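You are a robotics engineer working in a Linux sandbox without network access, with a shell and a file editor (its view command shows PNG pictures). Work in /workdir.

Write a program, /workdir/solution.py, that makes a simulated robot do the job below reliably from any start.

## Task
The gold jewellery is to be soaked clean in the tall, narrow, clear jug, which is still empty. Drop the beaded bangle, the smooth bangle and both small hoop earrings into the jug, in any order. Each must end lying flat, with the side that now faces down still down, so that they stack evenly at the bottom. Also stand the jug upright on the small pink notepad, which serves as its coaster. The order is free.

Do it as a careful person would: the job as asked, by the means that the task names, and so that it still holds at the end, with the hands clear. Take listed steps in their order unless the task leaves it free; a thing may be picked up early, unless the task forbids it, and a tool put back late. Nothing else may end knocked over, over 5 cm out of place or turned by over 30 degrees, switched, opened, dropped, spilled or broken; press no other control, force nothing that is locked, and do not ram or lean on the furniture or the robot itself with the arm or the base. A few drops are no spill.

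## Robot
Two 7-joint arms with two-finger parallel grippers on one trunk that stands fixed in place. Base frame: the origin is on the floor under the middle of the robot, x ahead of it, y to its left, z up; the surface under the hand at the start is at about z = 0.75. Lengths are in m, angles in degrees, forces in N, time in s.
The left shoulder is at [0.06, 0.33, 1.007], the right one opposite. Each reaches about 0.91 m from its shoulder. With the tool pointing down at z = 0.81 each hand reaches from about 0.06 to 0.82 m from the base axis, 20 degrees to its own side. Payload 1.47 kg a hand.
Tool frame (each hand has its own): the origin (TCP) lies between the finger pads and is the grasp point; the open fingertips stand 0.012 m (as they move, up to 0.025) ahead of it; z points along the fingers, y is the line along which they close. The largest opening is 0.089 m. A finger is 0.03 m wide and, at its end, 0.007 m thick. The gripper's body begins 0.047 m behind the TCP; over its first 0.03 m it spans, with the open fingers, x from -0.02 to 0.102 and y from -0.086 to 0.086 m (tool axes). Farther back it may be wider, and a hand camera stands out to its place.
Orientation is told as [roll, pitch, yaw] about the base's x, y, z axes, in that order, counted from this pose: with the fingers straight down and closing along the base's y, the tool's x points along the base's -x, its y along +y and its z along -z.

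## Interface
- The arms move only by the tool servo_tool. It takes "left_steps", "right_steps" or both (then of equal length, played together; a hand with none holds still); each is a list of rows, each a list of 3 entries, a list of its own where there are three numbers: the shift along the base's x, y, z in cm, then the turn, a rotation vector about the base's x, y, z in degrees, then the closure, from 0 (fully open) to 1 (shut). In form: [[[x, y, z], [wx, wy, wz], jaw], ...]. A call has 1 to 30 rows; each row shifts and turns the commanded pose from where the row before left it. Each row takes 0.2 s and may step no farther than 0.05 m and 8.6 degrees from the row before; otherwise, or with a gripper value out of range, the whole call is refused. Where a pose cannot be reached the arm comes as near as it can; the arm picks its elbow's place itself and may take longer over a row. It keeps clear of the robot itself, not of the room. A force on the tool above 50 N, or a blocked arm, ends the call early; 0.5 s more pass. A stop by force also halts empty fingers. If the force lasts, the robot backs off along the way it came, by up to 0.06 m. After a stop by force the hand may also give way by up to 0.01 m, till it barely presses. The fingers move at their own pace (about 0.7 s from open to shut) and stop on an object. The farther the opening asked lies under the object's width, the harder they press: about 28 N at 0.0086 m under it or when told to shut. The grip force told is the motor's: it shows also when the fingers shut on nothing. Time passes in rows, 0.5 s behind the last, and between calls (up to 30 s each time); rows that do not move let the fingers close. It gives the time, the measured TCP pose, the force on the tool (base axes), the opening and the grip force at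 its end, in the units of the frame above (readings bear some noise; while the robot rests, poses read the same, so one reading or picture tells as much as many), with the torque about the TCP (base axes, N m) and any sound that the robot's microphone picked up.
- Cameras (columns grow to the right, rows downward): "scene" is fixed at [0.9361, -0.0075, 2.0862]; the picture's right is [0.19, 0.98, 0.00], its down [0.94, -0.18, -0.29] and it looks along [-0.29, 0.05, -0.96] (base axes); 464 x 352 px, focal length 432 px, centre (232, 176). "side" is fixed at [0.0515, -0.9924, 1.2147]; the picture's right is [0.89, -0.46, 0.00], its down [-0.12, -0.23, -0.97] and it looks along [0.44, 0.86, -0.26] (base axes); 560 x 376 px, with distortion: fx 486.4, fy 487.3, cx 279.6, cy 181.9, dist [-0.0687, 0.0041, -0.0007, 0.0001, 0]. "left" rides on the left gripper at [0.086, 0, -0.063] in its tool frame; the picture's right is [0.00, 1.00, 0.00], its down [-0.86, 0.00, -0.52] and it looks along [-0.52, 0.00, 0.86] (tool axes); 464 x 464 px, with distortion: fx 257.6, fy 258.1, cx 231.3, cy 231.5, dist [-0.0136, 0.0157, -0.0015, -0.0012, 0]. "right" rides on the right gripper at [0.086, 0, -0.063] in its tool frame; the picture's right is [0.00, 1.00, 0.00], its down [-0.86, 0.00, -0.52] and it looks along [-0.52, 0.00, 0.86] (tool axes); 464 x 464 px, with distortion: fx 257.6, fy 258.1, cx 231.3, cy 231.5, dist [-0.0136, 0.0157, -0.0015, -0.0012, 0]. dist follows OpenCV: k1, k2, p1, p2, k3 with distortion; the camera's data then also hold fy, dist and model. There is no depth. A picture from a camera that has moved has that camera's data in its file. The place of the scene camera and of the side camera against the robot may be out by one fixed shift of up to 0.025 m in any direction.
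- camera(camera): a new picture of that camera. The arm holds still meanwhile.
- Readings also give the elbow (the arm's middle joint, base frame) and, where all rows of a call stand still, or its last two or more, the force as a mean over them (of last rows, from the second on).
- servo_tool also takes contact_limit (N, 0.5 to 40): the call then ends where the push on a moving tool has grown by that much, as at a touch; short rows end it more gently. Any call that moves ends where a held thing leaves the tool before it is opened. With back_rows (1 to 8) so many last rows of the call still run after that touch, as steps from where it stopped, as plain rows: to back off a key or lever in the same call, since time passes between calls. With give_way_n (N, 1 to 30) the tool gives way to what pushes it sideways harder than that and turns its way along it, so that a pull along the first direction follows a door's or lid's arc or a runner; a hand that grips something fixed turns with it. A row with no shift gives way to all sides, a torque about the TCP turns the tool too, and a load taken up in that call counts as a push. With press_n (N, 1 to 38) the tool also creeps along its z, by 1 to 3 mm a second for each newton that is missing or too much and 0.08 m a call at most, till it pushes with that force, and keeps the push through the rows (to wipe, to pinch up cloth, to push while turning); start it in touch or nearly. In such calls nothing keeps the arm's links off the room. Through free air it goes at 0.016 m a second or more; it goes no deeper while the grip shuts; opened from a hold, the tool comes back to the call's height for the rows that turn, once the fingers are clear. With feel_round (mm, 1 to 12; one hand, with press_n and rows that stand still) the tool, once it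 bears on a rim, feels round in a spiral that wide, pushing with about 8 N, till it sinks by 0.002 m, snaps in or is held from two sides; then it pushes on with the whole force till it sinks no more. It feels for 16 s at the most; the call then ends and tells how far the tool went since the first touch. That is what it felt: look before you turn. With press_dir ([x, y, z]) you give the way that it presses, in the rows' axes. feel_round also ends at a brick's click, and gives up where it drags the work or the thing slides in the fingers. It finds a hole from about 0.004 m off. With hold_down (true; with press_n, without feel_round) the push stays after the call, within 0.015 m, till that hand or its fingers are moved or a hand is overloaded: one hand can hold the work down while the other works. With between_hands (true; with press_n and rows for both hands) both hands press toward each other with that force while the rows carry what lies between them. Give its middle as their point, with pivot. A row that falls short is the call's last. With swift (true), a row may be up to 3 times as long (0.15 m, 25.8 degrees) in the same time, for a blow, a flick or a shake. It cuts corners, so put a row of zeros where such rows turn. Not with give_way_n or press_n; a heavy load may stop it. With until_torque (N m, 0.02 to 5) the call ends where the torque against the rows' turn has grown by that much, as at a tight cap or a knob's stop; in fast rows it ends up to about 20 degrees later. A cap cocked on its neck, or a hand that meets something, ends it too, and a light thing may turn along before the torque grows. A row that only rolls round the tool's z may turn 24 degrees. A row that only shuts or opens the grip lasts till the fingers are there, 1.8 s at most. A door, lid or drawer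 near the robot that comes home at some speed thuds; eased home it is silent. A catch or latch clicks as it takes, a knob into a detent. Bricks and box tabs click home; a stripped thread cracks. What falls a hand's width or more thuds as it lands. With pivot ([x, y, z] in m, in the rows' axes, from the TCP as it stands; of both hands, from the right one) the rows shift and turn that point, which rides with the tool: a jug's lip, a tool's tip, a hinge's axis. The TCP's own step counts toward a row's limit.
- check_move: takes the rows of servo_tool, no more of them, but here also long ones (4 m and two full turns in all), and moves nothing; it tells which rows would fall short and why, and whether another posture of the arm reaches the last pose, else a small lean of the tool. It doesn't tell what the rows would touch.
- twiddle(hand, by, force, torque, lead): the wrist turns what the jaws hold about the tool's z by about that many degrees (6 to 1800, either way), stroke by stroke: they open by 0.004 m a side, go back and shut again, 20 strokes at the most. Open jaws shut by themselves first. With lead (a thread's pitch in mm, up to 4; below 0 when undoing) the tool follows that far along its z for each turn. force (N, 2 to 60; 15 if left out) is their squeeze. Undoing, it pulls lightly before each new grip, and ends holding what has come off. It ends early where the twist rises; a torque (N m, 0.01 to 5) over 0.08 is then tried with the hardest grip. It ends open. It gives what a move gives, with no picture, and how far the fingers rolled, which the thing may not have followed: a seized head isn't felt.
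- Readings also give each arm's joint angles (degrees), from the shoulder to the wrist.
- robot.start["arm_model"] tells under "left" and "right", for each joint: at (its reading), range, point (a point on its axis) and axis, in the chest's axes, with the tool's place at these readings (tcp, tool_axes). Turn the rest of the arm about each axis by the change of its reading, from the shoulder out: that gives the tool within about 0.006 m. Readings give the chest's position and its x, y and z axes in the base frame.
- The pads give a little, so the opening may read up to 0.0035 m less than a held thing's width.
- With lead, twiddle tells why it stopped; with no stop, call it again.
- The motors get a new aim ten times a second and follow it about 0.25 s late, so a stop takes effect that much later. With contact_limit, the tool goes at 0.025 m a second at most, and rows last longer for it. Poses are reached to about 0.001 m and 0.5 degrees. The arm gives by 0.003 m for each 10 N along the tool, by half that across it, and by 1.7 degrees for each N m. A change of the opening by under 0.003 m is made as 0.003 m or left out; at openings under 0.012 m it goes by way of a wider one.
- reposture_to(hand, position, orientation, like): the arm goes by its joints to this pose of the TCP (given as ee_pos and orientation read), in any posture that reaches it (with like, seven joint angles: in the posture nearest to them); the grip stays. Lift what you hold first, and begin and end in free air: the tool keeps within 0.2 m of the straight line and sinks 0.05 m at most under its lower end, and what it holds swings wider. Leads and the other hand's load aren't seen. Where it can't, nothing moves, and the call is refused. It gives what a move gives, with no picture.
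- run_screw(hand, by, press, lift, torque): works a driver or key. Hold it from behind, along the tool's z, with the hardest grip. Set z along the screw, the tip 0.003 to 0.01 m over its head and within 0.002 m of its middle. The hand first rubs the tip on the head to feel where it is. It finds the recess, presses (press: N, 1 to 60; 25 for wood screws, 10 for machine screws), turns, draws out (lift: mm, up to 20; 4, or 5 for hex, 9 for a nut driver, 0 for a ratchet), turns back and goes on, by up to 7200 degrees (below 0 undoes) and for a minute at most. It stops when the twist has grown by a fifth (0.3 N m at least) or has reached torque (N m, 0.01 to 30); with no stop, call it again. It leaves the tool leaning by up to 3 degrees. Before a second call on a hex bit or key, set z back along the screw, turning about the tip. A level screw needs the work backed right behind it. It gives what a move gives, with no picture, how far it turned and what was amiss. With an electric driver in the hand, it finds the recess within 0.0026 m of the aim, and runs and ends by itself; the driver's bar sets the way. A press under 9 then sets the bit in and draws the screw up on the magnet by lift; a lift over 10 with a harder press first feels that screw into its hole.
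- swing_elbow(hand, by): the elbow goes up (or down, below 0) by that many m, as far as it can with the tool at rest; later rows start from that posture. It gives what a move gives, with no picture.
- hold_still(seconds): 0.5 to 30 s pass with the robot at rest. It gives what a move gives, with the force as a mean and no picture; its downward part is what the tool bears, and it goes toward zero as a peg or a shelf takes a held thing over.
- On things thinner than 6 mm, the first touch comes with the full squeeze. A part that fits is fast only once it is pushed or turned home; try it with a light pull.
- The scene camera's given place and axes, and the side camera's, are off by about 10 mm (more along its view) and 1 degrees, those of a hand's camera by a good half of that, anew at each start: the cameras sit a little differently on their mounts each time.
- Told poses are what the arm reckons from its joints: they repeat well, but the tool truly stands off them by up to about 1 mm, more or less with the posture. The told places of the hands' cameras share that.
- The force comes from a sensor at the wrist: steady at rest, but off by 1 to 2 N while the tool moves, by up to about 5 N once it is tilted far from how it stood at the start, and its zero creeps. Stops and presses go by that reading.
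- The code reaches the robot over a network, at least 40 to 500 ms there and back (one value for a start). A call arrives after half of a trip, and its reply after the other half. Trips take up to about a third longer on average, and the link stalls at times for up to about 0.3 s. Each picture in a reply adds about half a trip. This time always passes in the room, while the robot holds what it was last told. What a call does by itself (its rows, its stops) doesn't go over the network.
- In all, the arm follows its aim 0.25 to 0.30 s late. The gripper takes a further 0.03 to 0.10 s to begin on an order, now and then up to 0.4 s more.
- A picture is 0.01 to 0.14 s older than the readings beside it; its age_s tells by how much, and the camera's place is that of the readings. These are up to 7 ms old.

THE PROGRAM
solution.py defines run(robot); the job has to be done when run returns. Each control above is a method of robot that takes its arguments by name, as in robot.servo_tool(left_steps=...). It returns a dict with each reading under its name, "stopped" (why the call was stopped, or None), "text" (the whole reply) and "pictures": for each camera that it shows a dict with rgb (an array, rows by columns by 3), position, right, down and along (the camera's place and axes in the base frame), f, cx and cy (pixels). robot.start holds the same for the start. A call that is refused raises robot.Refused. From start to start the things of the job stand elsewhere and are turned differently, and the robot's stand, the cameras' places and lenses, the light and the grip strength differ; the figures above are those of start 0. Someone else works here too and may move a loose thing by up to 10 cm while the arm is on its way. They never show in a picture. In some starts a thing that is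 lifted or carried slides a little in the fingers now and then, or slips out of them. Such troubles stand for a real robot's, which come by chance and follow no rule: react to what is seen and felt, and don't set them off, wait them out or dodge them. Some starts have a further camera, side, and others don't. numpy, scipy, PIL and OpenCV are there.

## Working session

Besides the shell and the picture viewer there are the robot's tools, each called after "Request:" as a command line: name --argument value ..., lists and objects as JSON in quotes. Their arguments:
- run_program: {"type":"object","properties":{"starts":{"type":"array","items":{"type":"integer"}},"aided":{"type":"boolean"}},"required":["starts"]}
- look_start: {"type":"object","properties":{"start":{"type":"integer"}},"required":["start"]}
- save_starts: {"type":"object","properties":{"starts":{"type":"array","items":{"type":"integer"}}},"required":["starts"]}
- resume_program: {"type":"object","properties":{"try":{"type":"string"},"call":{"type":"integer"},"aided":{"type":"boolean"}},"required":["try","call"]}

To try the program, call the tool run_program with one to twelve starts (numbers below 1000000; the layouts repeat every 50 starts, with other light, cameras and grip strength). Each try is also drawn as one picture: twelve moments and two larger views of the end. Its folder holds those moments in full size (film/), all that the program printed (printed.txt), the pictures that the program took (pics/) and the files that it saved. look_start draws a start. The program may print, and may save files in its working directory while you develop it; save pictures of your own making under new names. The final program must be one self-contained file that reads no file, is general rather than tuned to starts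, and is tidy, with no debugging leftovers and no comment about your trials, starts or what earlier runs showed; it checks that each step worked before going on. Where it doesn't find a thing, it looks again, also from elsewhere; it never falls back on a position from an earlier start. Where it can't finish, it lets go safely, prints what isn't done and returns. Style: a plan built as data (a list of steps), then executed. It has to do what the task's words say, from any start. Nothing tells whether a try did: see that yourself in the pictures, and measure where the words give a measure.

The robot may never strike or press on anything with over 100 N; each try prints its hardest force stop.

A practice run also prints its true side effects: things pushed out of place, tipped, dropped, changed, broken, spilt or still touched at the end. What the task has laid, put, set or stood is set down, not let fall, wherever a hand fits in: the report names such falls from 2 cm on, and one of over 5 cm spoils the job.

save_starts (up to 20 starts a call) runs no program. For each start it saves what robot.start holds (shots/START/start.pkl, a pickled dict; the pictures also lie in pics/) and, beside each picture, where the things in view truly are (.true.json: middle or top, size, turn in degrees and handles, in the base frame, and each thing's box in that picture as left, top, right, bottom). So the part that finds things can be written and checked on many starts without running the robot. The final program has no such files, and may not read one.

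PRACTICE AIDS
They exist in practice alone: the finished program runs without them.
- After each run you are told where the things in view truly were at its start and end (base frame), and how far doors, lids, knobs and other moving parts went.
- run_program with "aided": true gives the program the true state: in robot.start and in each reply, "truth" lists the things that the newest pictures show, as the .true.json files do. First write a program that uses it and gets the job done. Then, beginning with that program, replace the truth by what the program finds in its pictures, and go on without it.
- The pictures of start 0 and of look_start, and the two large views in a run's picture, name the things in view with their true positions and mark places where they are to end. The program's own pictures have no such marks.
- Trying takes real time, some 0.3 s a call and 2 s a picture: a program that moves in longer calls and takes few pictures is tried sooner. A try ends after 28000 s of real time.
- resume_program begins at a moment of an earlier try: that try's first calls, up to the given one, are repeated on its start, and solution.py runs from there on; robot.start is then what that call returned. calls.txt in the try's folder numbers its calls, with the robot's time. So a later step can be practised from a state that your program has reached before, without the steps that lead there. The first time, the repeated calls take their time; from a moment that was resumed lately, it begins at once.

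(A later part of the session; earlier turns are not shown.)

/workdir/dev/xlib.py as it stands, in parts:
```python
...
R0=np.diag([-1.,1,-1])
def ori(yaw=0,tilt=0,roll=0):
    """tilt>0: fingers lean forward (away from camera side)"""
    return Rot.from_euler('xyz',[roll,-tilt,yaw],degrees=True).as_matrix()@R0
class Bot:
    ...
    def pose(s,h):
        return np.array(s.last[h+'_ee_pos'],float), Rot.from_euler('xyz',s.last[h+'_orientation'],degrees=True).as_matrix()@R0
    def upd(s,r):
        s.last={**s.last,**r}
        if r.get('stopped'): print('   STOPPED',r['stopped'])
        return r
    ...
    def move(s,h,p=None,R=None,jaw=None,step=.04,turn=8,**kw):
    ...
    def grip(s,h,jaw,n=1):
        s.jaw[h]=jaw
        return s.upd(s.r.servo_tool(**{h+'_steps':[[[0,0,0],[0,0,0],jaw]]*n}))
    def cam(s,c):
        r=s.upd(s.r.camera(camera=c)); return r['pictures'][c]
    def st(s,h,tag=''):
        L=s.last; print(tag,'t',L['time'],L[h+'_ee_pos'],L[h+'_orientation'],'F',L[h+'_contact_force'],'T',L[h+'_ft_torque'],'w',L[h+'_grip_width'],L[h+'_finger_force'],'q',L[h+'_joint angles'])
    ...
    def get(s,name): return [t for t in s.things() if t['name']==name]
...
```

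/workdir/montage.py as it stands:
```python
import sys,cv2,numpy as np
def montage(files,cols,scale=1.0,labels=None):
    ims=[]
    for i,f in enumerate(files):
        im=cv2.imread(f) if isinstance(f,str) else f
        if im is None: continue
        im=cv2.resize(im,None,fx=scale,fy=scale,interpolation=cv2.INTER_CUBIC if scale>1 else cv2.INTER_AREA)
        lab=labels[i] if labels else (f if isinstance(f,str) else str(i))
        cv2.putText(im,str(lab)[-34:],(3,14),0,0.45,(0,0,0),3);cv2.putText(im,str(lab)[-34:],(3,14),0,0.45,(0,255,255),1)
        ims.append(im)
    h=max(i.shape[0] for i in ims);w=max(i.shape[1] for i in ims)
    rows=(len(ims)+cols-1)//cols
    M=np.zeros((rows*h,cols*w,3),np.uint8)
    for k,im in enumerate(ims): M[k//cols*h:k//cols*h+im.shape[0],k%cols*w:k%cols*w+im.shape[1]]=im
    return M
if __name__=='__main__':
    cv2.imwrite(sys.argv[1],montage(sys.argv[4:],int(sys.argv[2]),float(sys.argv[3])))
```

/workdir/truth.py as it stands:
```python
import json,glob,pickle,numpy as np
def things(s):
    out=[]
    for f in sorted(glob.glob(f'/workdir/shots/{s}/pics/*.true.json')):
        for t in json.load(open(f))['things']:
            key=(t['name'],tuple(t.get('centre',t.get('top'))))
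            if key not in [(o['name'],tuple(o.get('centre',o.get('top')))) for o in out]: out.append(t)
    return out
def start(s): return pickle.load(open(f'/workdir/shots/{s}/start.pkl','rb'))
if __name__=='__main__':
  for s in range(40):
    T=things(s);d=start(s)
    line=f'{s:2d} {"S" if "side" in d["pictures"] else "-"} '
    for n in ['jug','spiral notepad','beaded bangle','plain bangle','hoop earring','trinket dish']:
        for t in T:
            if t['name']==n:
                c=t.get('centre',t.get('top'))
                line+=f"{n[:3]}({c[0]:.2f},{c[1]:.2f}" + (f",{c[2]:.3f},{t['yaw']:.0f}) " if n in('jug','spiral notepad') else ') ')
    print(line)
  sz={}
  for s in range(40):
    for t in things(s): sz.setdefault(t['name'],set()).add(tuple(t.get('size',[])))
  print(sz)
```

Request:
run_program --starts '[23]' --aided true

```text
start 23: the program ran to its end; ended at 266 s after 192 calls; force stops 1, the hardest at 50 N; side effects: jug broken; picture: runs/004_start23/film.png
truly, at the start (base frame, m): beaded bangle middle [0.622, 0.275, 0.755], turned 0.0 degrees; jug top [0.589, -0.094, 0.758], turned -158.0 degrees; plain bangle middle [0.428, 0.086, 0.753], turned 4.0 degrees; hoop earring middle [0.513, 0.16, 0.752], turned 134.0 degrees; hoop earring middle [0.534, 0.224, 0.752], turned 35.0 degrees; water jug middle [0.567, -0.103, 0.855], turned -158.0 degrees; spiral notepad middle [0.858, -0.173, 0.754], turned 96.0 degrees; trinket dish middle [0.643, 0.365, 0.759], turned 0.0 degrees; scented candle middle [0.768, 0.247, 0.806], turned -40.0 degrees; scented candle middle [0.812, 0.342, 0.806], turned 0.0 degrees; notebook cover middle [0.49, -0.473, 0.757], turned to 0.0 degrees (shut 178.0, open 0.0); round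 tray middle [0.825, 0.288, 0.757], turned 0.0 degrees; scented candle middle [0.865, 0.268, 0.8], turned -75.0 degrees
truly, at the end (base frame, m): beaded bangle middle [0.622, 0.275, 0.755], turned 0.0 degrees; plain bangle middle [0.428, 0.086, 0.753], turned 4.0 degrees; hoop earring middle [0.513, 0.16, 0.752], turned 134.0 degrees; hoop earring middle [0.534, 0.224, 0.752], turned 35.0 degrees; water jug middle [15.385, 8.209, -59.924], turned -151.0 degrees; spiral notepad middle [0.858, -0.173, 0.754], turned 96.0 degrees; trinket dish middle [0.643, 0.365, 0.759], turned 0.0 degrees; scented candle middle [0.768, 0.247, 0.806], turned -40.0 degrees; scented candle middle [0.812, 0.342, 0.806], turned 0.0 degrees
truly, parts that move: notebook cover turns from 178 (shut) to 0 (open) degrees: 0 at the start, 0 to 0 on the way, 0 at the end
0.07, 0.05, 0.0] w 0.0491 0.0 q [-143.4, -55.5, 144.6, 32.1, -151.3, -95.8, -4.5]
shut t 168.0 [0.5269, -0.0776, 0.9985] [-0.2, -1.2, 23.1] F [0.3, -0.1, 0.1] T [0.02, 0.05, 0.0] w 0.0 23.0 q [-143.4, -55.5, 144.6, 32.1, -151.3, -95.8, -4.5]
[15.385, 8.209, -59.924] 32
   off right [-0.0001 -0.0002 -0.0339] [-0.1 -0.  -0. ]
lifted t 170.6 [0.5268, -0.0779, 0.9999] [-0.2, -1.2, 23.1] F [0.3, 0.0, 0.0] T [0.0, 0.05, 0.0] w 0.0 22.6 q [-146.8, -54.8, 159.1, 30.2, -163.1, -95.3, -0.3]
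{'name': 'water jug', 'centre': [15.385, 8.209, -59.924], 'size': [0.175, 0.119, 0.21], 'yaw': -151.0, 'tilt': 32, 'foot_top_z': [-60.062, -59.786], 'handles': [[15.313, 8.168, -59.943]]}
{'name': 'water jug', 'centre': [15.385, 8.209, -59.924], 'size': [0.175, 0.119, 0.21], 'yaw': -151.0, 'tilt': 32, 'foot_top_z': [-60.062, -59.786], 'handles': [[15.313, 8.168, -59.943]]}
   off right [-14.7367  -8.2191   0.0617] [-1.5  2.4 -0.1]
{'name': 'water jug', 'centre': [15.385, 8.209, -59.924], 'size': [0.175, 0.119, 0.21], 'yaw': -151.0, 'tilt': 32, 'foot_top_z': [-60.062, -59.786], 'handles': [[15.313, 8.168, -59.943]]}
   off right [-14.7084  -8.2052   0.0487] [ 22.8 -47.2   5.2]
   off right [-14.696   -8.2015   0.0518] [ 20.5 -45.    5.1]
   off right [-14.7388  -8.2306   0.0956] [ 18.5 -42.8   5.5]
--- 60 0.1 0.15
at t 237.1 [0.5797, -0.0584, 0.9956] [2.0, -13.4, 21.9] F [0.4, -0.4, 0.0] T [0.06, 0.06, 0.02] w 0.0489 0.0 q [-142.5, -63.9, 106.7, 25.7, -111.9, -93.6, -9.6]
shut t 238.3 [0.5796, -0.0577, 0.9956] [2.0, -13.5, 21.9] F [0.3, 0.0, 0.4] T [-0.01, 0.05, 0.0] w 0.0 22.5 q [-142.4, -63.9, 106.4, 25.8, -111.6, -93.6, -9.6]
[15.385, 8.209, -59.924] 32
   off right [-0.0021 -0.0024 -0.0206] [-0.6  0.5  0.5]
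lifted t 241.2 [0.5774, -0.06, 1.0097] [2.5, -14.1, 21.3] F [0.3, -0.1, 0.0] T [0.02, 0.06, 0.01] w 0.0 23.1 q [-142.7, -63.0, 104.6, 25.3, -109.9, -94.8, -9.1]
{'name': 'water jug', 'centre': [15.385, 8.209, -59.924], 'size': [0.175, 0.119, 0.21], 'yaw': -151.0, 'tilt': 32, 'foot_top_z': [-60.062, -59.786], 'handles': [[15.313, 8.168, -59.943]]}
{'name': 'water jug', 'centre': [15.385, 8.209, -59.924], 'size': [0.175, 0.119, 0.21], 'yaw': -151.0, 'tilt': 32, 'foot_top_z': [-60.062, -59.786], 'handles': [[15.313, 8.168, -59.943]]}
   off right [-14.6792  -8.1979   0.0614] [-0.5  1.6 -0.2]
{'name': 'water jug', 'centre': [15.385, 8.209, -59.924], 'size': [0.175, 0.119, 0.21], 'yaw': -151.0, 'tilt': 32, 'foot_top_z': [-60.062, -59.786], 'handles': [[15.313, 8.168, -59.943]]}
```

```bash
cd /workdir; R=$(ls -d runs/* | tail -1); sed -e "s/'name': 'water jug', //; s/'size': \[0.175, 0.119, 0.21\], //; s/ q \[.*//" $R/printed.txt
```

```text
   STOPPED stopped in row 3 (left hand): the arm was blocked (forearm on something outside); the commanded pose is now the measured one
   off left [ 0.1094 -0.1689 -0.0726] [-0.4  0.4 -0.4]
--- 45 0.085 0.172
at t 9.5 [0.5108, -0.1258, 0.9223] [0.4, -44.8, 21.9] F [0.0, 0.2, 0.0] T [-0.01, 0.0, -0.01] w 0.0489 0.1
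shut t 10.8 [0.5109, -0.1263, 0.9222] [0.4, -44.8, 21.8] F [-2.6, -0.1, 2.0] T [-0.25, -0.08, -0.01] w 0.0208 28.1
[0.567, -0.103, 0.855] 0
   off right [-0.0011  0.0004 -0.0026] [ 0.4 -0.5  0. ]
lifted t 14.4 [0.5101, -0.126, 0.9551] [0.0, -44.7, 22.0] F [-0.1, -0.1, -8.5] T [-0.12, 0.3, 0.0] w 0.0208 28.2
{'centre': [0.543, -0.113, 0.877], 'yaw': -158.0, 'tilt': 18, 'foot_top_z': [0.75, 1.004], 'handles': [[0.48, -0.138, 0.928]]}
{'centre': [0.543, -0.113, 0.877], 'yaw': -158.0, 'tilt': 18, 'foot_top_z': [0.75, 1.004], 'handles': [[0.48, -0.138, 0.928]]}
   off right [0.0033 0.0003 0.0082] [-0.4  0.9  0. ]
   off right [-0.0043  0.0006 -0.01  ] [ 0.3 -0.1 -0.1]
{'centre': [0.51, -0.113, 0.855], 'yaw': -162.0, 'tilt': 0, 'foot_top_z': [0.75, 0.96], 'handles': [[0.433, -0.138, 0.884]]}
--- 45 0.075 0.18
at t 36.2 [0.4621, -0.1288, 0.9305] [0.3, -44.9, 17.9] F [0.0, -0.2, -0.3] T [0.02, -0.02, 0.03] w 0.0491 0.0
shut t 37.2 [0.4618, -0.1291, 0.9304] [0.3, -44.9, 17.9] F [-0.2, -1.2, 0.2] T [0.03, 0.02, 0.02] w 0.0312 27.7
[0.51, -0.113, 0.855] 0
   off right [-0.0009  0.0001 -0.0018] [-0.1  0.3 -0. ]
lifted t 40.8 [0.4613, -0.1289, 0.9644] [0.3, -44.8, 17.9] F [-0.3, -0.1, -8.4] T [-0.06, 0.17, 0.0] w 0.0307 27.9
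{'centre': [0.481, -0.122, 0.884], 'yaw': -162.0, 'tilt': 24, 'foot_top_z': [0.753, 1.015], 'handles': [[0.422, -0.141, 0.942]]}
{'centre': [0.481, -0.122, 0.884], 'yaw': -162.0, 'tilt': 24, 'foot_top_z': [0.753, 1.015], 'handles': [[0.422, -0.141, 0.942]]}
   off right [0.005  0.0024 0.0253] [-1.5  3.2 -0. ]
   off right [-0.0016  0.0001 -0.0016] [-0.1 -0.1 -0. ]
{'centre': [0.445, -0.139, 0.86], 'yaw': -156.0, 'tilt': 5, 'foot_top_z': [0.747, 0.974], 'handles': [[0.373, -0.17, 0.895]]}
   off right [0.0191 0.0109 0.0072] [ 2.2 -5.5  1.4]
   off right [0.0194 0.0109 0.0072] [ 2.3 -5.5  1.4]
--- 70 0.082 0.172
at t 59.3 [0.3924, -0.163, 0.9224] [0.0, -70.0, 24.0] F [0.0, -0.5, 0.0] T [0.02, 0.0, 0.06] w 0.0489 0.1
shut t 60.5 [0.3928, -0.1642, 0.923] [-0.1, -70.3, 24.0] F [-1.6, -4.1, 2.9] T [0.02, 0.0, -0.1] w 0.0307 28.3
[0.439, -0.144, 0.855] 0
   off right [-0.0007  0.0018 -0.0016] [ 0.1 -0.2 -0.3]
lifted t 64.1 [0.392, -0.1629, 0.9564] [0.0, -70.0, 24.3] F [0.1, -0.2, -8.1] T [-0.1, 0.25, 0.03] w 0.0307 27.9
{'centre': [0.411, -0.154, 0.883], 'yaw': -156.0, 'tilt': 23, 'foot_top_z': [0.752, 1.014], 'handles': [[0.354, -0.179, 0.941]]}
{'centre': [0.411, -0.154, 0.883], 'yaw': -156.0, 'tilt': 23, 'foot_top_z': [0.752, 1.014], 'handles': [[0.354, -0.179, 0.941]]}
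   STOPPED stopped in row 9 (right hand): the force on the tool passed its limit at 50 N (the readings are from after the stop); the commanded pose is now the measured one
   off right [ 0.0068 -0.0017  0.0262] [-2.   1.4  0.2]
   off right [0.0435 0.0148 0.0013] [-1.3  1.5  0.2]
{'centre': [0.395, -0.163, 0.87], 'yaw': -156.0, 'tilt': 14, 'foot_top_z': [0.746, 0.995], 'handles': [[0.33, -0.193, 0.918]]}
--- 20 0.095 0.16
at t 84.5 [0.3298, -0.1918, 0.9102] [0.5, -20.0, 23.5] F [-0.2, -0.3, 0.0] T [0.04, -0.02, 0.0] w 0.0484 0.0
shut t 86.3 [0.3288, -0.1916, 0.9092] [0.3, -19.9, 23.6] F [-2.7, 0.1, 0.4] T [-0.07, 0.01, 0.03] w 0.0179 26.6
[0.372, -0.172, 0.855] 0
lifted t 89.7 [0.3292, -0.1926, 0.9441] [0.4, -19.7, 23.6] F [0.0, 0.0, -8.4] T [-0.21, 0.46, 0.0] w 0.0179 26.9
{'centre': [0.373, -0.173, 0.89], 'yaw': -156.0, 'tilt': 0, 'foot_top_z': [0.784, 0.995], 'handles': [[0.299, -0.206, 0.919]]}
{'centre': [0.372, -0.173, 0.89], 'yaw': -156.0, 'tilt': 0, 'foot_top_z': [0.784, 0.995], 'handles': [[0.299, -0.206, 0.919]]}
{'centre': [0.373, -0.17, 0.855], 'yaw': -157.0, 'tilt': 0, 'foot_top_z': [0.75, 0.96], 'handles': [[0.298, -0.201, 0.884]]}
--- 0 0.075 0.18
at t 109.0 [0.3264, -0.1905, 0.93] [0.4, 0.1, 23.0] F [0.4, -0.4, -0.3] T [0.05, 0.06, 0.0] w 0.0484 0.1
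shut t 110.0 [0.326, -0.19, 0.9299] [0.0, 0.1, 23.1] F [0.2, -0.2, 0.1] T [0.01, 0.05, -0.05] w 0.0244 28.0
[0.373, -0.17, 0.855] 0
lifted t 113.5 [0.3259, -0.1901, 0.9638] [0.0, 0.4, 23.1] F [0.2, -0.2, -8.4] T [-0.02, 0.15, -0.01] w 0.0216 26.8
{'centre': [0.337, -0.185, 0.879], 'yaw': -157.0, 'tilt': 29, 'foot_top_z': [0.744, 1.013], 'handles': [[0.285, -0.207, 0.943]]}
{'centre': [0.337, -0.185, 0.879], 'yaw': -157.0, 'tilt': 29, 'foot_top_z': [0.744, 1.013], 'handles': [[0.285, -0.207, 0.943]]}
{'centre': [15.385, 8.209, -59.924], 'yaw': -151.0, 'tilt': 32, 'foot_top_z': [-60.062, -59.786], 'handles': [[15.313, 8.168, -59.943]]}
   off right [-14.7499  -8.2266   0.0684] [ 37.  -75.2   5. ]
   off right [-14.7499  -8.2266   0.0684] [ 37.  -75.2   5. ]
   off right [-14.8109  -8.2604   0.0745] [ 37.  -75.2   5. ]
--- 85 0.078 0.174
at t 166.8 [0.5269, -0.0776, 0.9985] [-0.2, -1.2, 23.1] F [0.3, -0.4, 0.1] T [0.07, 0.05, 0.0] w 0.0491 0.0
shut t 168.0 [0.5269, -0.0776, 0.9985] [-0.2, -1.2, 23.1] F [0.3, -0.1, 0.1] T [0.02, 0.05, 0.0] w 0.0 23.0
[15.385, 8.209, -59.924] 32
   off right [-0.0001 -0.0002 -0.0339] [-0.1 -0.  -0. ]
lifted t 170.6 [0.5268, -0.0779, 0.9999] [-0.2, -1.2, 23.1] F [0.3, 0.0, 0.0] T [0.0, 0.05, 0.0] w 0.0 22.6
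{'centre': [15.385, 8.209, -59.924], 'yaw': -151.0, 'tilt': 32, 'foot_top_z': [-60.062, -59.786], 'handles': [[15.313, 8.168, -59.943]]}
{'centre': [15.385, 8.209, -59.924], 'yaw': -151.0, 'tilt': 32, 'foot_top_z': [-60.062, -59.786], 'handles': [[15.313, 8.168, -59.943]]}
   off right [-14.7367  -8.2191   0.0617] [-1.5  2.4 -0.1]
{'centre': [15.385, 8.209, -59.924], 'yaw': -151.0, 'tilt': 32, 'foot_top_z': [-60.062, -59.786], 'handles': [[15.313, 8.168, -59.943]]}
   off right [-14.7084  -8.2052   0.0487] [ 22.8 -47.2   5.2]
   off right [-14.696   -8.2015   0.0518] [ 20.5 -45.    5.1]
   off right [-14.7388  -8.2306   0.0956] [ 18.5 -42.8   5.5]
--- 60 0.1 0.15
at t 237.1 [0.5797, -0.0584, 0.9956] [2.0, -13.4, 21.9] F [0.4, -0.4, 0.0] T [0.06, 0.06, 0.02] w 0.0489 0.0
shut t 238.3 [0.5796, -0.0577, 0.9956] [2.0, -13.5, 21.9] F [0.3, 0.0, 0.4] T [-0.01, 0.05, 0.0] w 0.0 22.5
[15.385, 8.209, -59.924] 32
   off right [-0.0021 -0.0024 -0.0206] [-0.6  0.5  0.5]
lifted t 241.2 [0.5774, -0.06, 1.0097] [2.5, -14.1, 21.3] F [0.3, -0.1, 0.0] T [0.02, 0.06, 0.01] w 0.0 23.1
{'centre': [15.385, 8.209, -59.924], 'yaw': -151.0, 'tilt': 32, 'foot_top_z': [-60.062, -59.786], 'handles': [[15.313, 8.168, -59.943]]}
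{'centre': [15.385, 8.209, -59.924], 'yaw': -151.0, 'tilt': 32, 'foot_top_z': [-60.062, -59.786], 'handles': [[15.313, 8.168, -59.943]]}
   off right [-14.6792  -8.1979   0.0614] [-0.5  1.6 -0.2]
{'centre': [15.385, 8.209, -59.924], 'yaw': -151.0, 'tilt': 32, 'foot_top_z': [-60.062, -59.786], 'handles': [[15.313, 8.168, -59.943]]}
```

View /workdir/runs/004_start23/film.png

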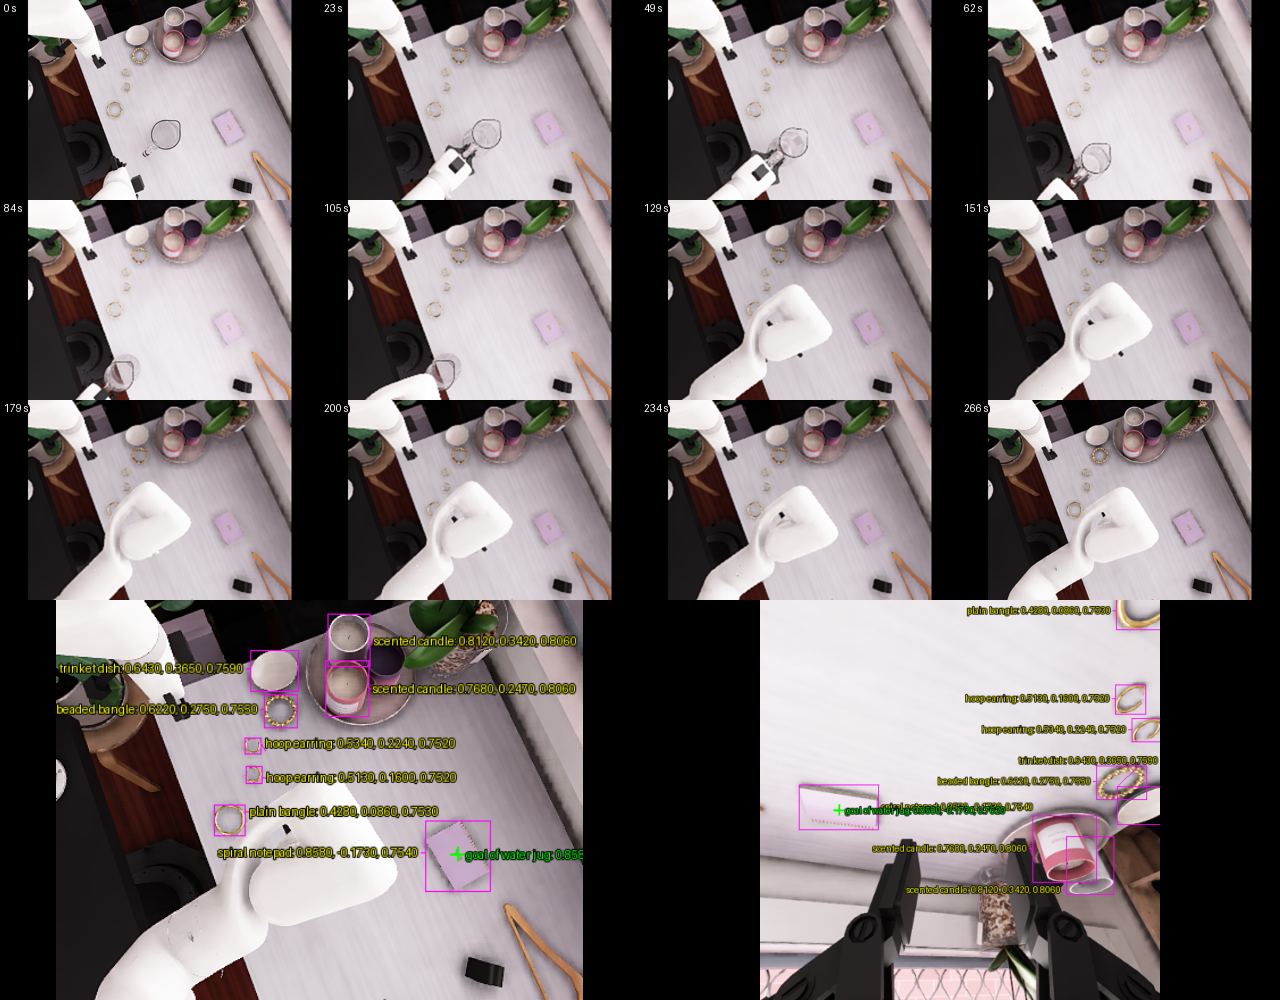

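```bash
cd /workdir; python3 - <<'E'
from truth import *
for s in range(40):
    d=start(s); t=[t for t in things(s) if t['name']=='trinket dish']
    print(s, t[0]['centre'][:2] if t else None, 'L',np.round(d['left_ee_pos'],2),np.round(d['left_joint angles']).astype(int),np.round(d['left_elbow'],2),'R',np.round(d['right_ee_pos'],2),np.round(d['right_joint angles']).astype(int))
E
```

```text
0 [0.643, 0.365] L [0.41 0.22 1.09] [  37  -23  -15  118   -6   84 -157] [0.01 0.38 1.3 ] R [ 0.44 -0.15  1.06] [  86  -21  -51  113  -17   81 -140]
1 [0.493, 0.415] L [0.37 0.47 1.07] [-48 -29  19 125   9  83 147] [0.01 0.25 1.29] R [ 0.46 -0.01  1.  ] [  29    8   10  102   -2   70 -140]
2 [0.593, 0.365] L [0.43 0.35 1.02] [-54 -29  42 127  19  75 159] [0.03 0.22 1.28] R [ 0.38 -0.08  1.09] [  43  -14   -5  112   -1   82 -141]
3 [0.693, 0.365] L [0.5  0.29 1.01] [  77  -18  -64  117  -17   72 -161] [0.09 0.41 1.29] R [ 0.43 -0.17  1.07] [  84  -25  -49  114  -18   83 -140]
4 [0.643, 0.365] L [0.46 0.27 1.01] [  65  -22  -49  123  -17   73 -156] [0.06 0.42 1.29] R [ 0.38 -0.11  1.1 ] [  52  -18  -14  112   -4   85 -141]
5 [0.593, 0.365] L [0.4  0.23 1.1 ] [  60  -30  -32  117  -16   89 -148] [0.03 0.44 1.28] R [ 0.45 -0.1   1.01] [  30   -4    0  114    0   70 -149]
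6 [0.593, 0.365] L [0.45 0.38 1.02] [-56 -21  41 124  15  73 159] [0.05 0.25 1.29] R [ 0.46 -0.02  1.05] [  25    6   13   96   -2   78 -141]
7 [0.493, 0.415] L [0.45 0.39 1.  ] [-35 -18  24 128   8  68 165] [0.04 0.29 1.3 ] R [ 0.39 -0.03  1.07] [  38   -6    4  106    0   79 -138]
8 [0.693, 0.365] L [0.43 0.18 1.01] [  39  -16  -15  126   -4   69 -154] [0.04 0.36 1.3 ] R [ 0.44 -0.15  1.01] [  83  -19  -51  121  -16   72 -141]
9 None L [0.37 0.28 1.1 ] [  47  -37  -26  123  -15   91 -154] [-0.02  0.45  1.27] R [ 0.52 -0.09  1.05] [   7    9   23   94   -4   78 -150]
10 [0.643, 0.365] L [0.37 0.27 1.08] [  41  -34  -22  127  -12   86 -157] [-0.02  0.42  1.28] R [ 0.38 -0.1   1.07] [  48  -16  -10  117   -3   79 -141]
11 [0.643, 0.365] L [0.47 0.29 1.  ] [  47  -15  -38  124  -10   68 -166] [0.06 0.38 1.3 ] R [ 0.38 -0.11  1.1 ] [  50  -18  -13  114   -4   84 -141]
12 [0.643, 0.365] L [0.48 0.28 1.03] [  75  -24  -58  118  -21   76 -155] [0.08 0.43 1.29] R [ 0.47 -0.14  1.01] [  26   -4   -1  115    0   70 -155]
13 [0.643, 0.415] L [0.42 0.33 1.02] [-53 -34  42 130  22  77 159] [0.01 0.21 1.27] R [ 0.38 -0.07  1.09] [  37  -12    2  110    0   82 -142]
14 [0.593, 0.365] L [0.42 0.2  1.09] [  86  -34  -48  115  -25   90 -136] [0.09 0.47 1.27] R [ 0.46 -0.08  1.03] [  27   -2    5  110    0   72 -148]
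15 [0.693, 0.415] L [0.42 0.33 1.07] [-64 -38  47 121  27  87 155] [0.03 0.18 1.26] R [ 0.39 -0.03  1.09] [  38   -7    4  103    0   83 -138]
16 [0.593, 0.365] L [0.41 0.22 1.06] [  78  -35  -45  122  -24   85 -139] [0.07 0.47 1.27] R [ 0.46 -0.06  1.01] [  30    1    4  108    0   71 -146]
17 [0.643, 0.415] L [0.46 0.47 1.07] [-77 -18  49 111  14  81 149] [0.08 0.26 1.3 ] R [ 0.46 -0.07  1.01] [  28    0    5  110    0   70 -147]
18 [0.693, 0.365] L [0.49 0.32 1.04] [  74  -22  -62  114  -20   77 -161] [0.08 0.43 1.29] R [ 0.44 -0.13  1.04] [  55  -10  -26  114   -4   75 -149]
19 [0.643, 0.365] L [0.4  0.22 1.04] [  61  -30  -35  127  -17   78 -147] [0.03 0.44 1.28] R [ 0.45 -0.12  1.01] [  42   -8  -13  118   -2   69 -150]
20 [0.693, 0.365] L [0.46 0.28 1.03] [  33  -16  -23  121   -6   74 -167] [0.04 0.36 1.3 ] R [ 0.38 -0.1   1.1 ] [  46  -16   -9  111   -2   85 -142]
21 [0.593, 0.365] L [0.53 0.34 1.04] [  85   25 -100  106   25   80  159] [0.12 0.22 1.28] R [ 0.38 -0.09  1.07] [  46  -15   -8  115   -2   80 -141]
22 [0.643, 0.365] L [0.4  0.24 1.1 ] [  49  -28  -25  119  -12   87 -153] [0.01 0.42 1.29] R [ 0.38 -0.1   1.1 ] [  47  -16   -9  111   -2   85 -142]
23 [0.643, 0.365] L [0.48 0.25 1.02] [  77  -22  -58  119  -19   74 -153] [0.08 0.42 1.29] R [ 0.43 -0.18  1.05] [  84  -27  -50  119  -21   80 -139]
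24 None L [0.4  0.24 1.11] [  60  -31  -32  118  -16   89 -148] [0.03 0.44 1.28] R [ 0.45 -0.1   1.03] [  31   -4    0  111    0   73 -149]
25 [0.643, 0.365] L [0.38 0.27 1.06] [  30  -32  -14  129   -8   82 -161] [-0.03  0.4   1.28] R [ 0.55 -0.09  1.01] [  -3   16   34   93   -9   74 -147]
26 [0.493, 0.415] L [0.44 0.31 1.  ] [  52  -26  -41  130  -18   71 -161] [0.03 0.43 1.29] R [ 0.39 -0.04  1.05] [  38   -8    4  112    0   75 -139]
27 [0.643, 0.365] L [0.42 0.19 1.05] [  63  -23  -35  121  -13   78 -147] [0.05 0.41 1.29] R [ 0.45 -0.11  1.01] [  32   -6   -2  117    0   69 -150]
28 [0.693, 0.365] L [0.42 0.2  1.07] [  38  -20  -15  119   -5   80 -155] [0.03 0.37 1.3 ] R [ 0.37 -0.12  1.1 ] [  59  -21  -20  114   -7   86 -139]
29 [0.693, 0.415] L [0.43 0.31 1.05] [-56 -33  45 122  23  83 161] [0.02 0.2  1.27] R [ 0.39 -0.04  1.07] [  37   -8    4  108    0   80 -139]
30 [0.593, 0.365] L [0.42 0.2  1.04] [  78  -31  -47  124  -22   79 -140] [0.07 0.45 1.28] R [ 0.45 -0.11  1.03] [  34   -6   -4  113    0   74 -150]
31 [0.643, 0.415] L [0.47 0.47 1.09] [-67 -13  43 106   9  83 154] [0.08 0.29 1.3 ] R [ 0.39 -0.03  1.08] [  38   -6    4  105    0   80 -138]
32 [0.643, 0.365] L [0.41 0.21 1.07] [  65  -27  -36  120  -16   82 -146] [0.05 0.43 1.29] R [ 0.42 -0.19  1.04] [  82  -30  -49  122  -22   80 -138]
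33 [0.643, 0.365] L [0.4  0.24 1.05] [  53  -30  -30  127  -15   80 -150] [0.02 0.43 1.28] R [ 0.51 -0.1   1.02] [   5    5   23  102   -2   73 -151]
34 [0.493, 0.415] L [0.43 0.31 1.02] [  54  -28  -42  127  -19   76 -159] [0.03 0.44 1.28] R [ 0.39 -0.05  1.07] [  36   -9    4  109    1   80 -140]
35 [0.593, 0.415] L [0.39 0.25 1.1 ] [  77  -41  -42  119  -26   93 -139] [0.06 0.5  1.25] R [ 0.38 -0.09  1.08] [  45  -14   -7  113   -2   81 -141]
36 [0.693, 0.365] L [0.4  0.23 1.07] [  50  -27  -26  122  -12   82 -152] [0.02 0.41 1.29] R [ 0.52 -0.1   1.02] [   6    8   23   98   -3   74 -151]
37 [0.643, 0.365] L [0.48 0.39 1.1 ] [-78 -23  56 107  19  87 155] [0.08 0.23 1.29] R [ 0.46 -0.06  1.04] [  29    0    5  104    0   75 -146]
38 [0.643, 0.365] L [0.4  0.23 1.07] [  50  -27  -26  123  -12   82 -152] [0.02 0.41 1.29] R [ 0.38 -0.08  1.09] [  41  -13   -2  109    0   83 -141]
39 None L [0.36 0.15 1.1 ] [  61  -27  -23  119  -10   86 -139] [0.03 0.42 1.29] R [ 0.42 -0.2   1.02] [  80  -32  -49  127  -24   76 -138]
```

```bash
cd /workdir; cat > dev/e3.py <<'E'
def run(robot):
    b=Bot(robot); h='left'
    b.st(h); print(b.last['left_elbow'])
    p,R=b.pose(h)
    for i in range(4):
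        r=b.move(h,p+(np.array([.35,.45,1.1])-p)*(i+1)/16,ori(0)); b.st(h); print(b.last['left_elbow'])
        if r['stopped']: break
    b.cam('scene'); b.cam('side')
    b.move(h,p,R)
    b.move('right',[.40,-.1,1.15],ori(0))
    b.move(h,[.42,.2,1.12],ori(90)); b.st(h); b.cam(h)
    b.move(h,[.42,.15,1.2],ori(110,40)); b.st(h); b.cam(h)
    b.move(h,[.5,.15,1.2],ori(120,40)); b.st(h); b.cam(h)
    b.move(h,[.35,.15,1.2],ori(100,40)); b.st(h); b.cam(h)
E
cat dev/xlib.py dev/e3.py > solution.py
```

```text
(no output)
```

Request:
resume_program --try "004_start23" --call 1 --aided true

```text
start 23: the program ran to its end; ended at 17 s after 15 calls; force stops 0; side effects: none; picture: runs/005_start23/film.png
truly, at the start (base frame, m): beaded bangle middle [0.622, 0.275, 0.755], turned 0.0 degrees; jug top [0.589, -0.094, 0.758], turned -158.0 degrees; plain bangle middle [0.428, 0.086, 0.753], turned 4.0 degrees; hoop earring middle [0.513, 0.16, 0.752], turned 134.0 degrees; hoop earring middle [0.534, 0.224, 0.752], turned 35.0 degrees; water jug middle [0.567, -0.103, 0.855], turned -158.0 degrees; spiral notepad middle [0.858, -0.173, 0.754], turned 96.0 degrees; trinket dish middle [0.643, 0.365, 0.759], turned 0.0 degrees; scented candle middle [0.768, 0.247, 0.806], turned -40.0 degrees; scented candle middle [0.812, 0.342, 0.806], turned 0.0 degrees; notebook cover middle [0.49, -0.473, 0.757], turned to 0.0 degrees (shut 178.0, open 0.0); round tray middle [0.825, 0.288, 0.757], turned 0.0 degrees; scented candle middle [0.865, 0.268, 0.8], turned -75.0 degrees
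truly, at the end (base frame, m): beaded bangle middle [0.622, 0.275, 0.755], turned 0.0 degrees; jug top [0.589, -0.094, 0.758], turned -158.0 degrees; plain bangle middle [0.428, 0.086, 0.753], turned 4.0 degrees; hoop earring middle [0.513, 0.16, 0.752], turned 134.0 degrees; hoop earring middle [0.534, 0.224, 0.752], turned 35.0 degrees; water jug middle [0.567, -0.103, 0.855], turned -158.0 degrees; spiral notepad middle [0.858, -0.173, 0.754], turned 96.0 degrees
truly, parts that move: notebook cover turns from 178 (shut) to 0 (open) degrees: 0 at the start, 0 to 0 on the way, 0 at the end
 t 1.1 [0.476, 0.2521, 1.0158] [0.0, 0.0, 0.0] F [0.0, 0.0, 0.0] T [0.01, 0.0, 0.0] w 0.0889 0.0 q [77.1, -21.8, -57.9, 119.4, -19.2, 73.5, -153.2]
[0.0849, 0.4209, 1.2888]
 t 1.9 [0.4683, 0.2643, 1.0209] [0.0, -0.1, 0.0] F [0.1, 0.4, -0.5] T [-0.05, 0.02, 0.0] w 0.0889 0.1 q [74.8, -24.8, -55.9, 120.4, -21.1, 75.1, -152.8]
[0.0769, 0.4339, 1.2851]
 t 2.9 [0.4599, 0.2768, 1.0266] [0.0, -0.1, 0.0] F [0.1, -0.1, 0.0] T [0.03, 0.02, -0.01] w 0.0889 0.0 q [72.5, -27.7, -53.9, 121.3, -22.6, 76.9, -152.6]
[0.0681, 0.446, 1.281]
   STOPPED stopped in row 1 (left hand): the arm was blocked (forearm on something outside); the commanded pose is now the measured one
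   off left [ 0.0029 -0.0078 -0.0042] [-1.  -0.1  0.1]
 t 4.7 [0.4553, 0.2814, 1.0274] [1.0, 0.1, -0.1] F [0.0, 0.1, 0.1] T [-0.01, 0.01, 0.0] w 0.0889 0.1 q [66.6, -25.6, -49.4, 122.0, -20.7, 76.6, -154.8]
[0.0591, 0.434, 1.2861]
 t 10.4 [0.4196, 0.2004, 1.1207] [0.0, -0.1, 90.2] F [-0.1, 0.4, -0.2] T [-0.04, 0.01, 0.0] w 0.0889 0.1 q [55.6, -20.6, -28.1, 109.5, -9.7, 88.9, -60.6]
 t 12.7 [0.4203, 0.15, 1.1999] [0.3, -39.8, 110.0] F [1.2, 1.7, 1.2] T [-0.31, 0.15, 0.17] w 0.0889 0.0 q [55.6, 22.4, -22.9, 54.2, -21.2, 135.7, -49.3]
   off left [-0.0456  0.0009 -0.0001] [ 0.  -0.1  5.8]
 t 14.7 [0.4544, 0.1509, 1.1999] [0.1, -40.0, 114.1] F [1.3, 1.3, 1.1] T [-0.27, 0.14, 0.14] w 0.0889 0.0 q [44.4, 44.4, -28.0, 18.1, -17.4, 148.7, -59.9]
 t 16.6 [0.3491, 0.15, 1.1992] [0.1, -40.0, 99.7] F [0.9, 1.3, 0.7] T [-0.22, 0.13, 0.1] w 0.0889 0.1 q [63.1, 3.8, -14.5, 77.7, -25.3, 131.1, -43.1]
```

```bash
cd /workdir; R=$(ls -d runs/* | tail -1); ls $R/pics | grep png; python3 montage.py /tmp/m.png 3 0.9 $(ls $R/pics/*.png | grep -v 000_)
```

```text
005_scene.png
006_side.png
011_left.png
013_left.png
015_left.png
018_left.png
```

View /tmp/m.png

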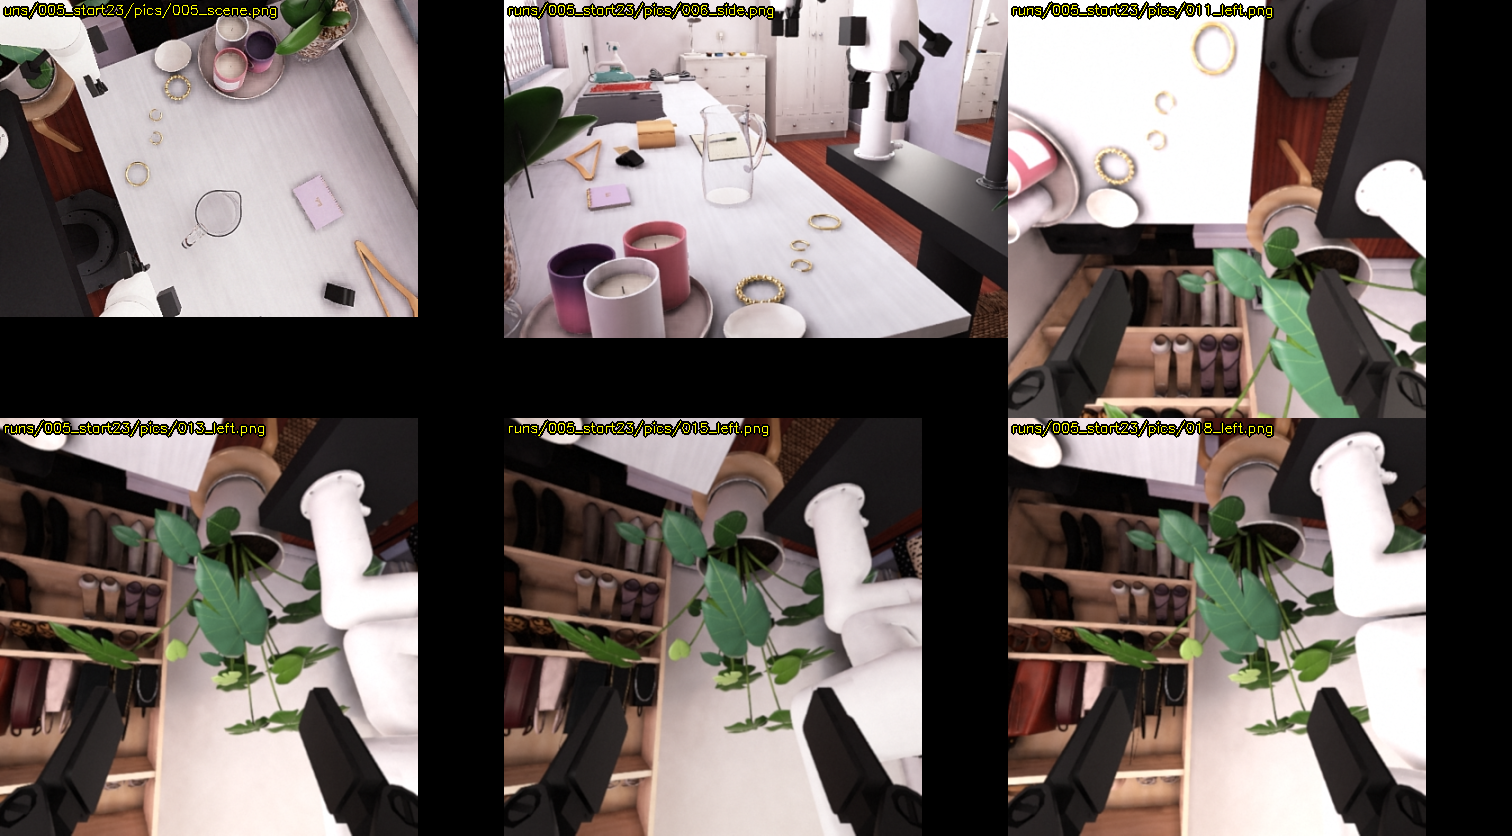

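```bash
cd /workdir; cat >> dev/xlib.py <<'E'
from scipy.optimize import least_squares
def fk(m,q):
    R=np.eye(3); t=np.zeros(3); pts=[]
    for a,p,ax,qi in zip(m['at'],m['point'],m['axis'],q):
        p=np.array(p); ax=np.array(ax)/np.linalg.norm(ax)
        pts.append(R@p+t)
        Q=Rot.from_rotvec(ax*np.radians(qi-a)).as_matrix()
        t=t+R@(p-Q@p); R=R@Q
    o=np.array([0,0,1.007])
    return R@np.array(m['tcp'])+t+o, R@np.array(m['tool_axes']).T, np.array(pts)+o
def ik(m,h,p,R):
    sg=1 if h=='left' else -1
    az=np.degrees(np.arctan2(p[1]-.33*sg,p[0]-.06))
    yaw=np.degrees(np.arctan2(-R[0,1],R[1,1]))
    q0=np.array([-az*sg,10,0,90,0,80,((yaw-az)%360-180)*sg])
    def f(q):
        a,B,_=fk(m,q); return np.r_[(a-p)*100,Rot.from_matrix(B@R.T).as_rotvec()*20,q[2]*.002]
    lo,hi=np.array(m['range']).T
    s=least_squares(f,np.clip(q0,lo+1,hi-1),bounds=(lo,hi)); return s.x,np.abs(s.fun[:6]).max()
def repo(b,h,p,R):
    q,e=ik(b.r.start['arm_model'][h] if 'arm_model' in b.r.start else MODEL[h],h,np.array(p),R)
    t=b.last['time']
    r=b.upd(b.r.reposture_to(hand=h,position=list(map(float,p)),orientation=Rot.from_matrix(R@R0).as_euler('xyz',degrees=True).tolist(),like=q.tolist()))
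    print('repo',h,np.round(q),'->',np.round(b.last[h+'_joint angles']),'err',round(e,3),'dt',round(b.last['time']-t,1))
def tip(w):
    y=.035465-(.0889-w)/2; return .012+np.sqrt(.055**2-y*y)-.042
def J(w): return float(np.clip(1-w/.0889,0,1))
E
cat > dev/e4.py <<'E'
def run(robot):
    b=Bot(robot); h='left'
    seen={}
    def absorb():
        for t in b.things(): seen[(t['name'],tuple(np.round(t.get('centre',t.get('top')),2)))]=t
    absorb()
    p,R=b.pose('right'); b.move('right',[p[0],p[1],1.12]); repo(b,'right',[.35,-.35,1.12],ori(-90))
    p,R=b.pose(h); b.move(h,[p[0],p[1]-.01,1.12]); repo(b,h,[.45,.2,1.15],ori(20)); b.cam(h); absorb()
    T=list(seen.values()); j=[t for t in T if t['name']=='water jug'][0]
    a=np.radians(j['yaw']); c=np.array(j['centre'][:2])-.024*np.array([np.cos(a),np.sin(a)])
    j=[t for t in T if t['name']=='jug']
    if j: c=np.array(j[0]['top'][:2])
    E=[t for t in T if t['name']=='hoop earring']; P=[t for t in T if t['name']=='plain bangle']; B=[t for t in T if t['name']=='beaded bangle']
    def show():
        b.cam('scene')
        for t in b.things():
            if 'bangle' in t['name'] or 'earring' in t['name']:
                d=np.array(t['centre'][:2])-c
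                if np.linalg.norm(d)<.07: print('   IN',t['name'],np.round(d*1000),t['centre'][2],'tilt',t['tilt'],t['foot_top_z'])
    for t,w,off in [(E[0],.036,.021),(E[1],.036,-.021),(P[0],.072,0),(B[0],.082,0)]:
        g=np.array(t['centre'][:2]); yaw=20
        R=ori(yaw); wo=min(.0889,w+.016)
        b.move(h,[*g,1.0],R,jaw=J(wo)); b.move(h,[*g,.85],R); b.cam(h); b.move(h,[*g,.75+tip(wo)+.005],R)
        b.move(h,[*g,.75+tip(wo)-.004],R,step=.001,contact_limit=3); z=b.pose(h)[0][2]; print(t['name'],t['yaw'],'touch',z-tip(wo),b.last[h+'_contact_force'])
        b.move(h,[*g,.75+tip(w)+.0007],R)
        b.grip(h,1); b.st(h,'shut')
        b.move(h,[*g,.80],R,step=.015); b.move(h,[*g,1.0],R); b.cam(h)
        me=min(b.get(t['name']),key=lambda u:np.linalg.norm(np.array(u['centre'])-b.pose(h)[0])); d=np.array(me['centre'])-b.pose(h)[0]; print('  held',np.round(d,4),me['tilt'])
        tgt=c+off*R[:2,0]-d[:2]
        b.move(h,[*tgt,1.0],R); b.move(h,[*tgt,.962+tip(w)],R,step=.01); b.move(h,[*tgt,.962+tip(w)],R); b.cam(h)
        b.grip(h,J(wo)); b.move(h,[*tgt,1.08],R); b.cam(h); show()
E
cat dev/xlib.py dev/e4.py > solution.py
```

```text
(no output)
```

Request:
run_program --starts '[19]' --aided true

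```text
start 19: the program ran to its end; ended at 83 s after 77 calls; force stops 0; side effects: none; picture: runs/006_start19/film.png
truly, at the start (base frame, m): beaded bangle middle [0.593, 0.176, 0.755], turned 89.0 degrees; jug top [0.569, -0.083, 0.758], turned 151.0 degrees; plain bangle middle [0.41, 0.15, 0.753], turned -17.0 degrees; hoop earring middle [0.501, 0.166, 0.752], turned -64.0 degrees; hoop earring middle [0.405, 0.014, 0.752], turned -76.0 degrees; water jug middle [0.548, -0.071, 0.855], turned 151.0 degrees; spiral notepad middle [0.789, -0.03, 0.754], turned -120.0 degrees; trinket dish middle [0.643, 0.365, 0.759], turned 0.0 degrees; notebook cover middle [0.49, -0.473, 0.757], turned to 0.0 degrees (shut 178.0, open 0.0); scented candle middle [0.768, 0.247, 0.806], turned -40.0 degrees
truly, at the end (base frame, m): beaded bangle middle [0.571, -0.082, 0.769], turned 80.0 degrees; jug top [0.569, -0.083, 0.758], turned 151.0 degrees; plain bangle middle [0.568, -0.084, 0.761], turned -6.0 degrees; hoop earring middle [0.493, -0.019, 0.752], turned 155.0 degrees; hoop earring middle [0.409, 0.006, 0.752], turned -72.0 degrees; water jug middle [0.548, -0.071, 0.855], turned 151.0 degrees; spiral notepad middle [0.789, -0.03, 0.754], turned -120.0 degrees; notebook cover middle [0.49, -0.473, 0.757], turned to 0.0 degrees (shut 178.0, open 0.0); ribbon marker middle [0.355, -0.546, 0.733]; green pen middle [0.513, -0.564, 0.763], turned -1.0 degrees
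truly, parts that move: notebook cover turns from 178 (shut) to 0 (open) degrees: 0 at the start, 0 to 0 on the way, 0 at the end
row's line, as far along as the tool got
   off left [0.     0.0002 0.0047] [0.1 0.1 0.1]
hoop earring -64.0 touch 0.7506980901400341 [0.7, 0.1, 0.2]
shut t 14.9 [0.5012, 0.1661, 0.7753] [-0.1, -0.2, 20.2] F [0.1, 0.0, 0.1] T [0.0, 0.02, 0.0] w 0.0325 27.2 q [18.5, 18.6, 1.9, 128.6, -1.2, 32.6, -138.6]
  held [ 0.0002  0.0009 -0.0229] 1
   STOPPED stopped in row 5 (left hand): the held thing left the tool; the commanded pose is now the measured one
   off left [-2.060e-02  1.095e-01  1.000e-04] [-0.1 -0.4  0.3]
   off left [-0.0005  0.0006 -0.0083] [ 0.1 -0.1  0.2]
   STOPPED stopped in row 7 (left hand): the force on the tool changed by as much as was asked; the commanded pose now lies on the row's line, as far along as the tool got
   off left [-0.0002  0.0005  0.0043] [-0.   0.1  0.3]
hoop earring -76.0 touch 0.750298090140034 [0.4, 0.0, 0.9]
shut t 33.8 [0.4049, 0.0136, 0.7759] [-0.4, 0.2, 20.1] F [-0.1, 0.5, 3.1] T [-0.03, 0.05, -0.02] w 0.032 28.3 q [32.0, 18.4, 10.2, 129.3, -5.3, 32.4, -113.7]
   STOPPED stopped in row 2 (left hand): the held thing left the tool; the commanded pose is now the measured one
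  held [ 0.0041 -0.0079 -0.2478] 0
   off left [-0.0004  0.0002 -0.0288] [0.6 0.2 0.3]
   STOPPED stopped in row 9 (left hand): the force on the tool changed by as much as was asked; the commanded pose now lies on the row's line, as far along as the tool got
   off left [-0.0003 -0.0005  0.0042] [-0.   0.1 -0.2]
plain bangle -17.0 touch 0.7501859719550241 [0.3, 1.0, 0.9]
shut t 52.5 [0.4102, 0.1505, 0.7699] [-0.1, -0.1, 20.1] F [0.7, -0.3, 2.8] T [0.03, 0.04, 0.0] w 0.0672 28.0 q [22.2, 8.6, 4.7, 145.1, -1.7, 26.2, -131.4]
  held [ 0.0002  0.0004 -0.0166] 0
   off left [-0.0008  0.0013 -0.0233] [0.3 0.1 0. ]
   IN plain bangle [-1. -1.] 0.761 tilt 0 [0.757, 0.765]
   STOPPED stopped in row 7 (left hand): the force on the tool changed by as much as was asked; the commanded pose now lies on the row's line, as far along as the tool got
   off left [-0.0004 -0.0002  0.0051] [0.  0.  0.1]
beaded bangle 89.0 touch 0.751061520305796 [-0.1, 0.5, 0.6]
shut t 73.4 [0.5945, 0.1771, 0.7689] [0.0, -0.2, 20.3] F [-0.1, 1.5, 4.5] T [-0.14, -0.04, 0.01] w 0.0721 27.7 q [15.2, 32.0, 0.9, 107.9, -0.9, 39.9, -143.1]
   off left [-0.0018 -0.0006 -0.0034] [-0.2 -0.2 -0.2]
  held [-0.0016  0.0004 -0.0136] 1
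   off left [-0.0004 -0.0007 -0.0284] [0.1 0.4 0.1]
   IN beaded bangle [2. 1.] 0.769 tilt 1 [0.761, 0.778]
   IN plain bangle [-1. -1.] 0.761 tilt 0 [0.757, 0.765]
```

```bash
cd /workdir; R=$(ls -d runs/* | tail -1); python3 montage.py /tmp/m.png 6 0.7 $(ls $R/pics/*left.png | grep -v 000_)
```

```text
(no output)
```

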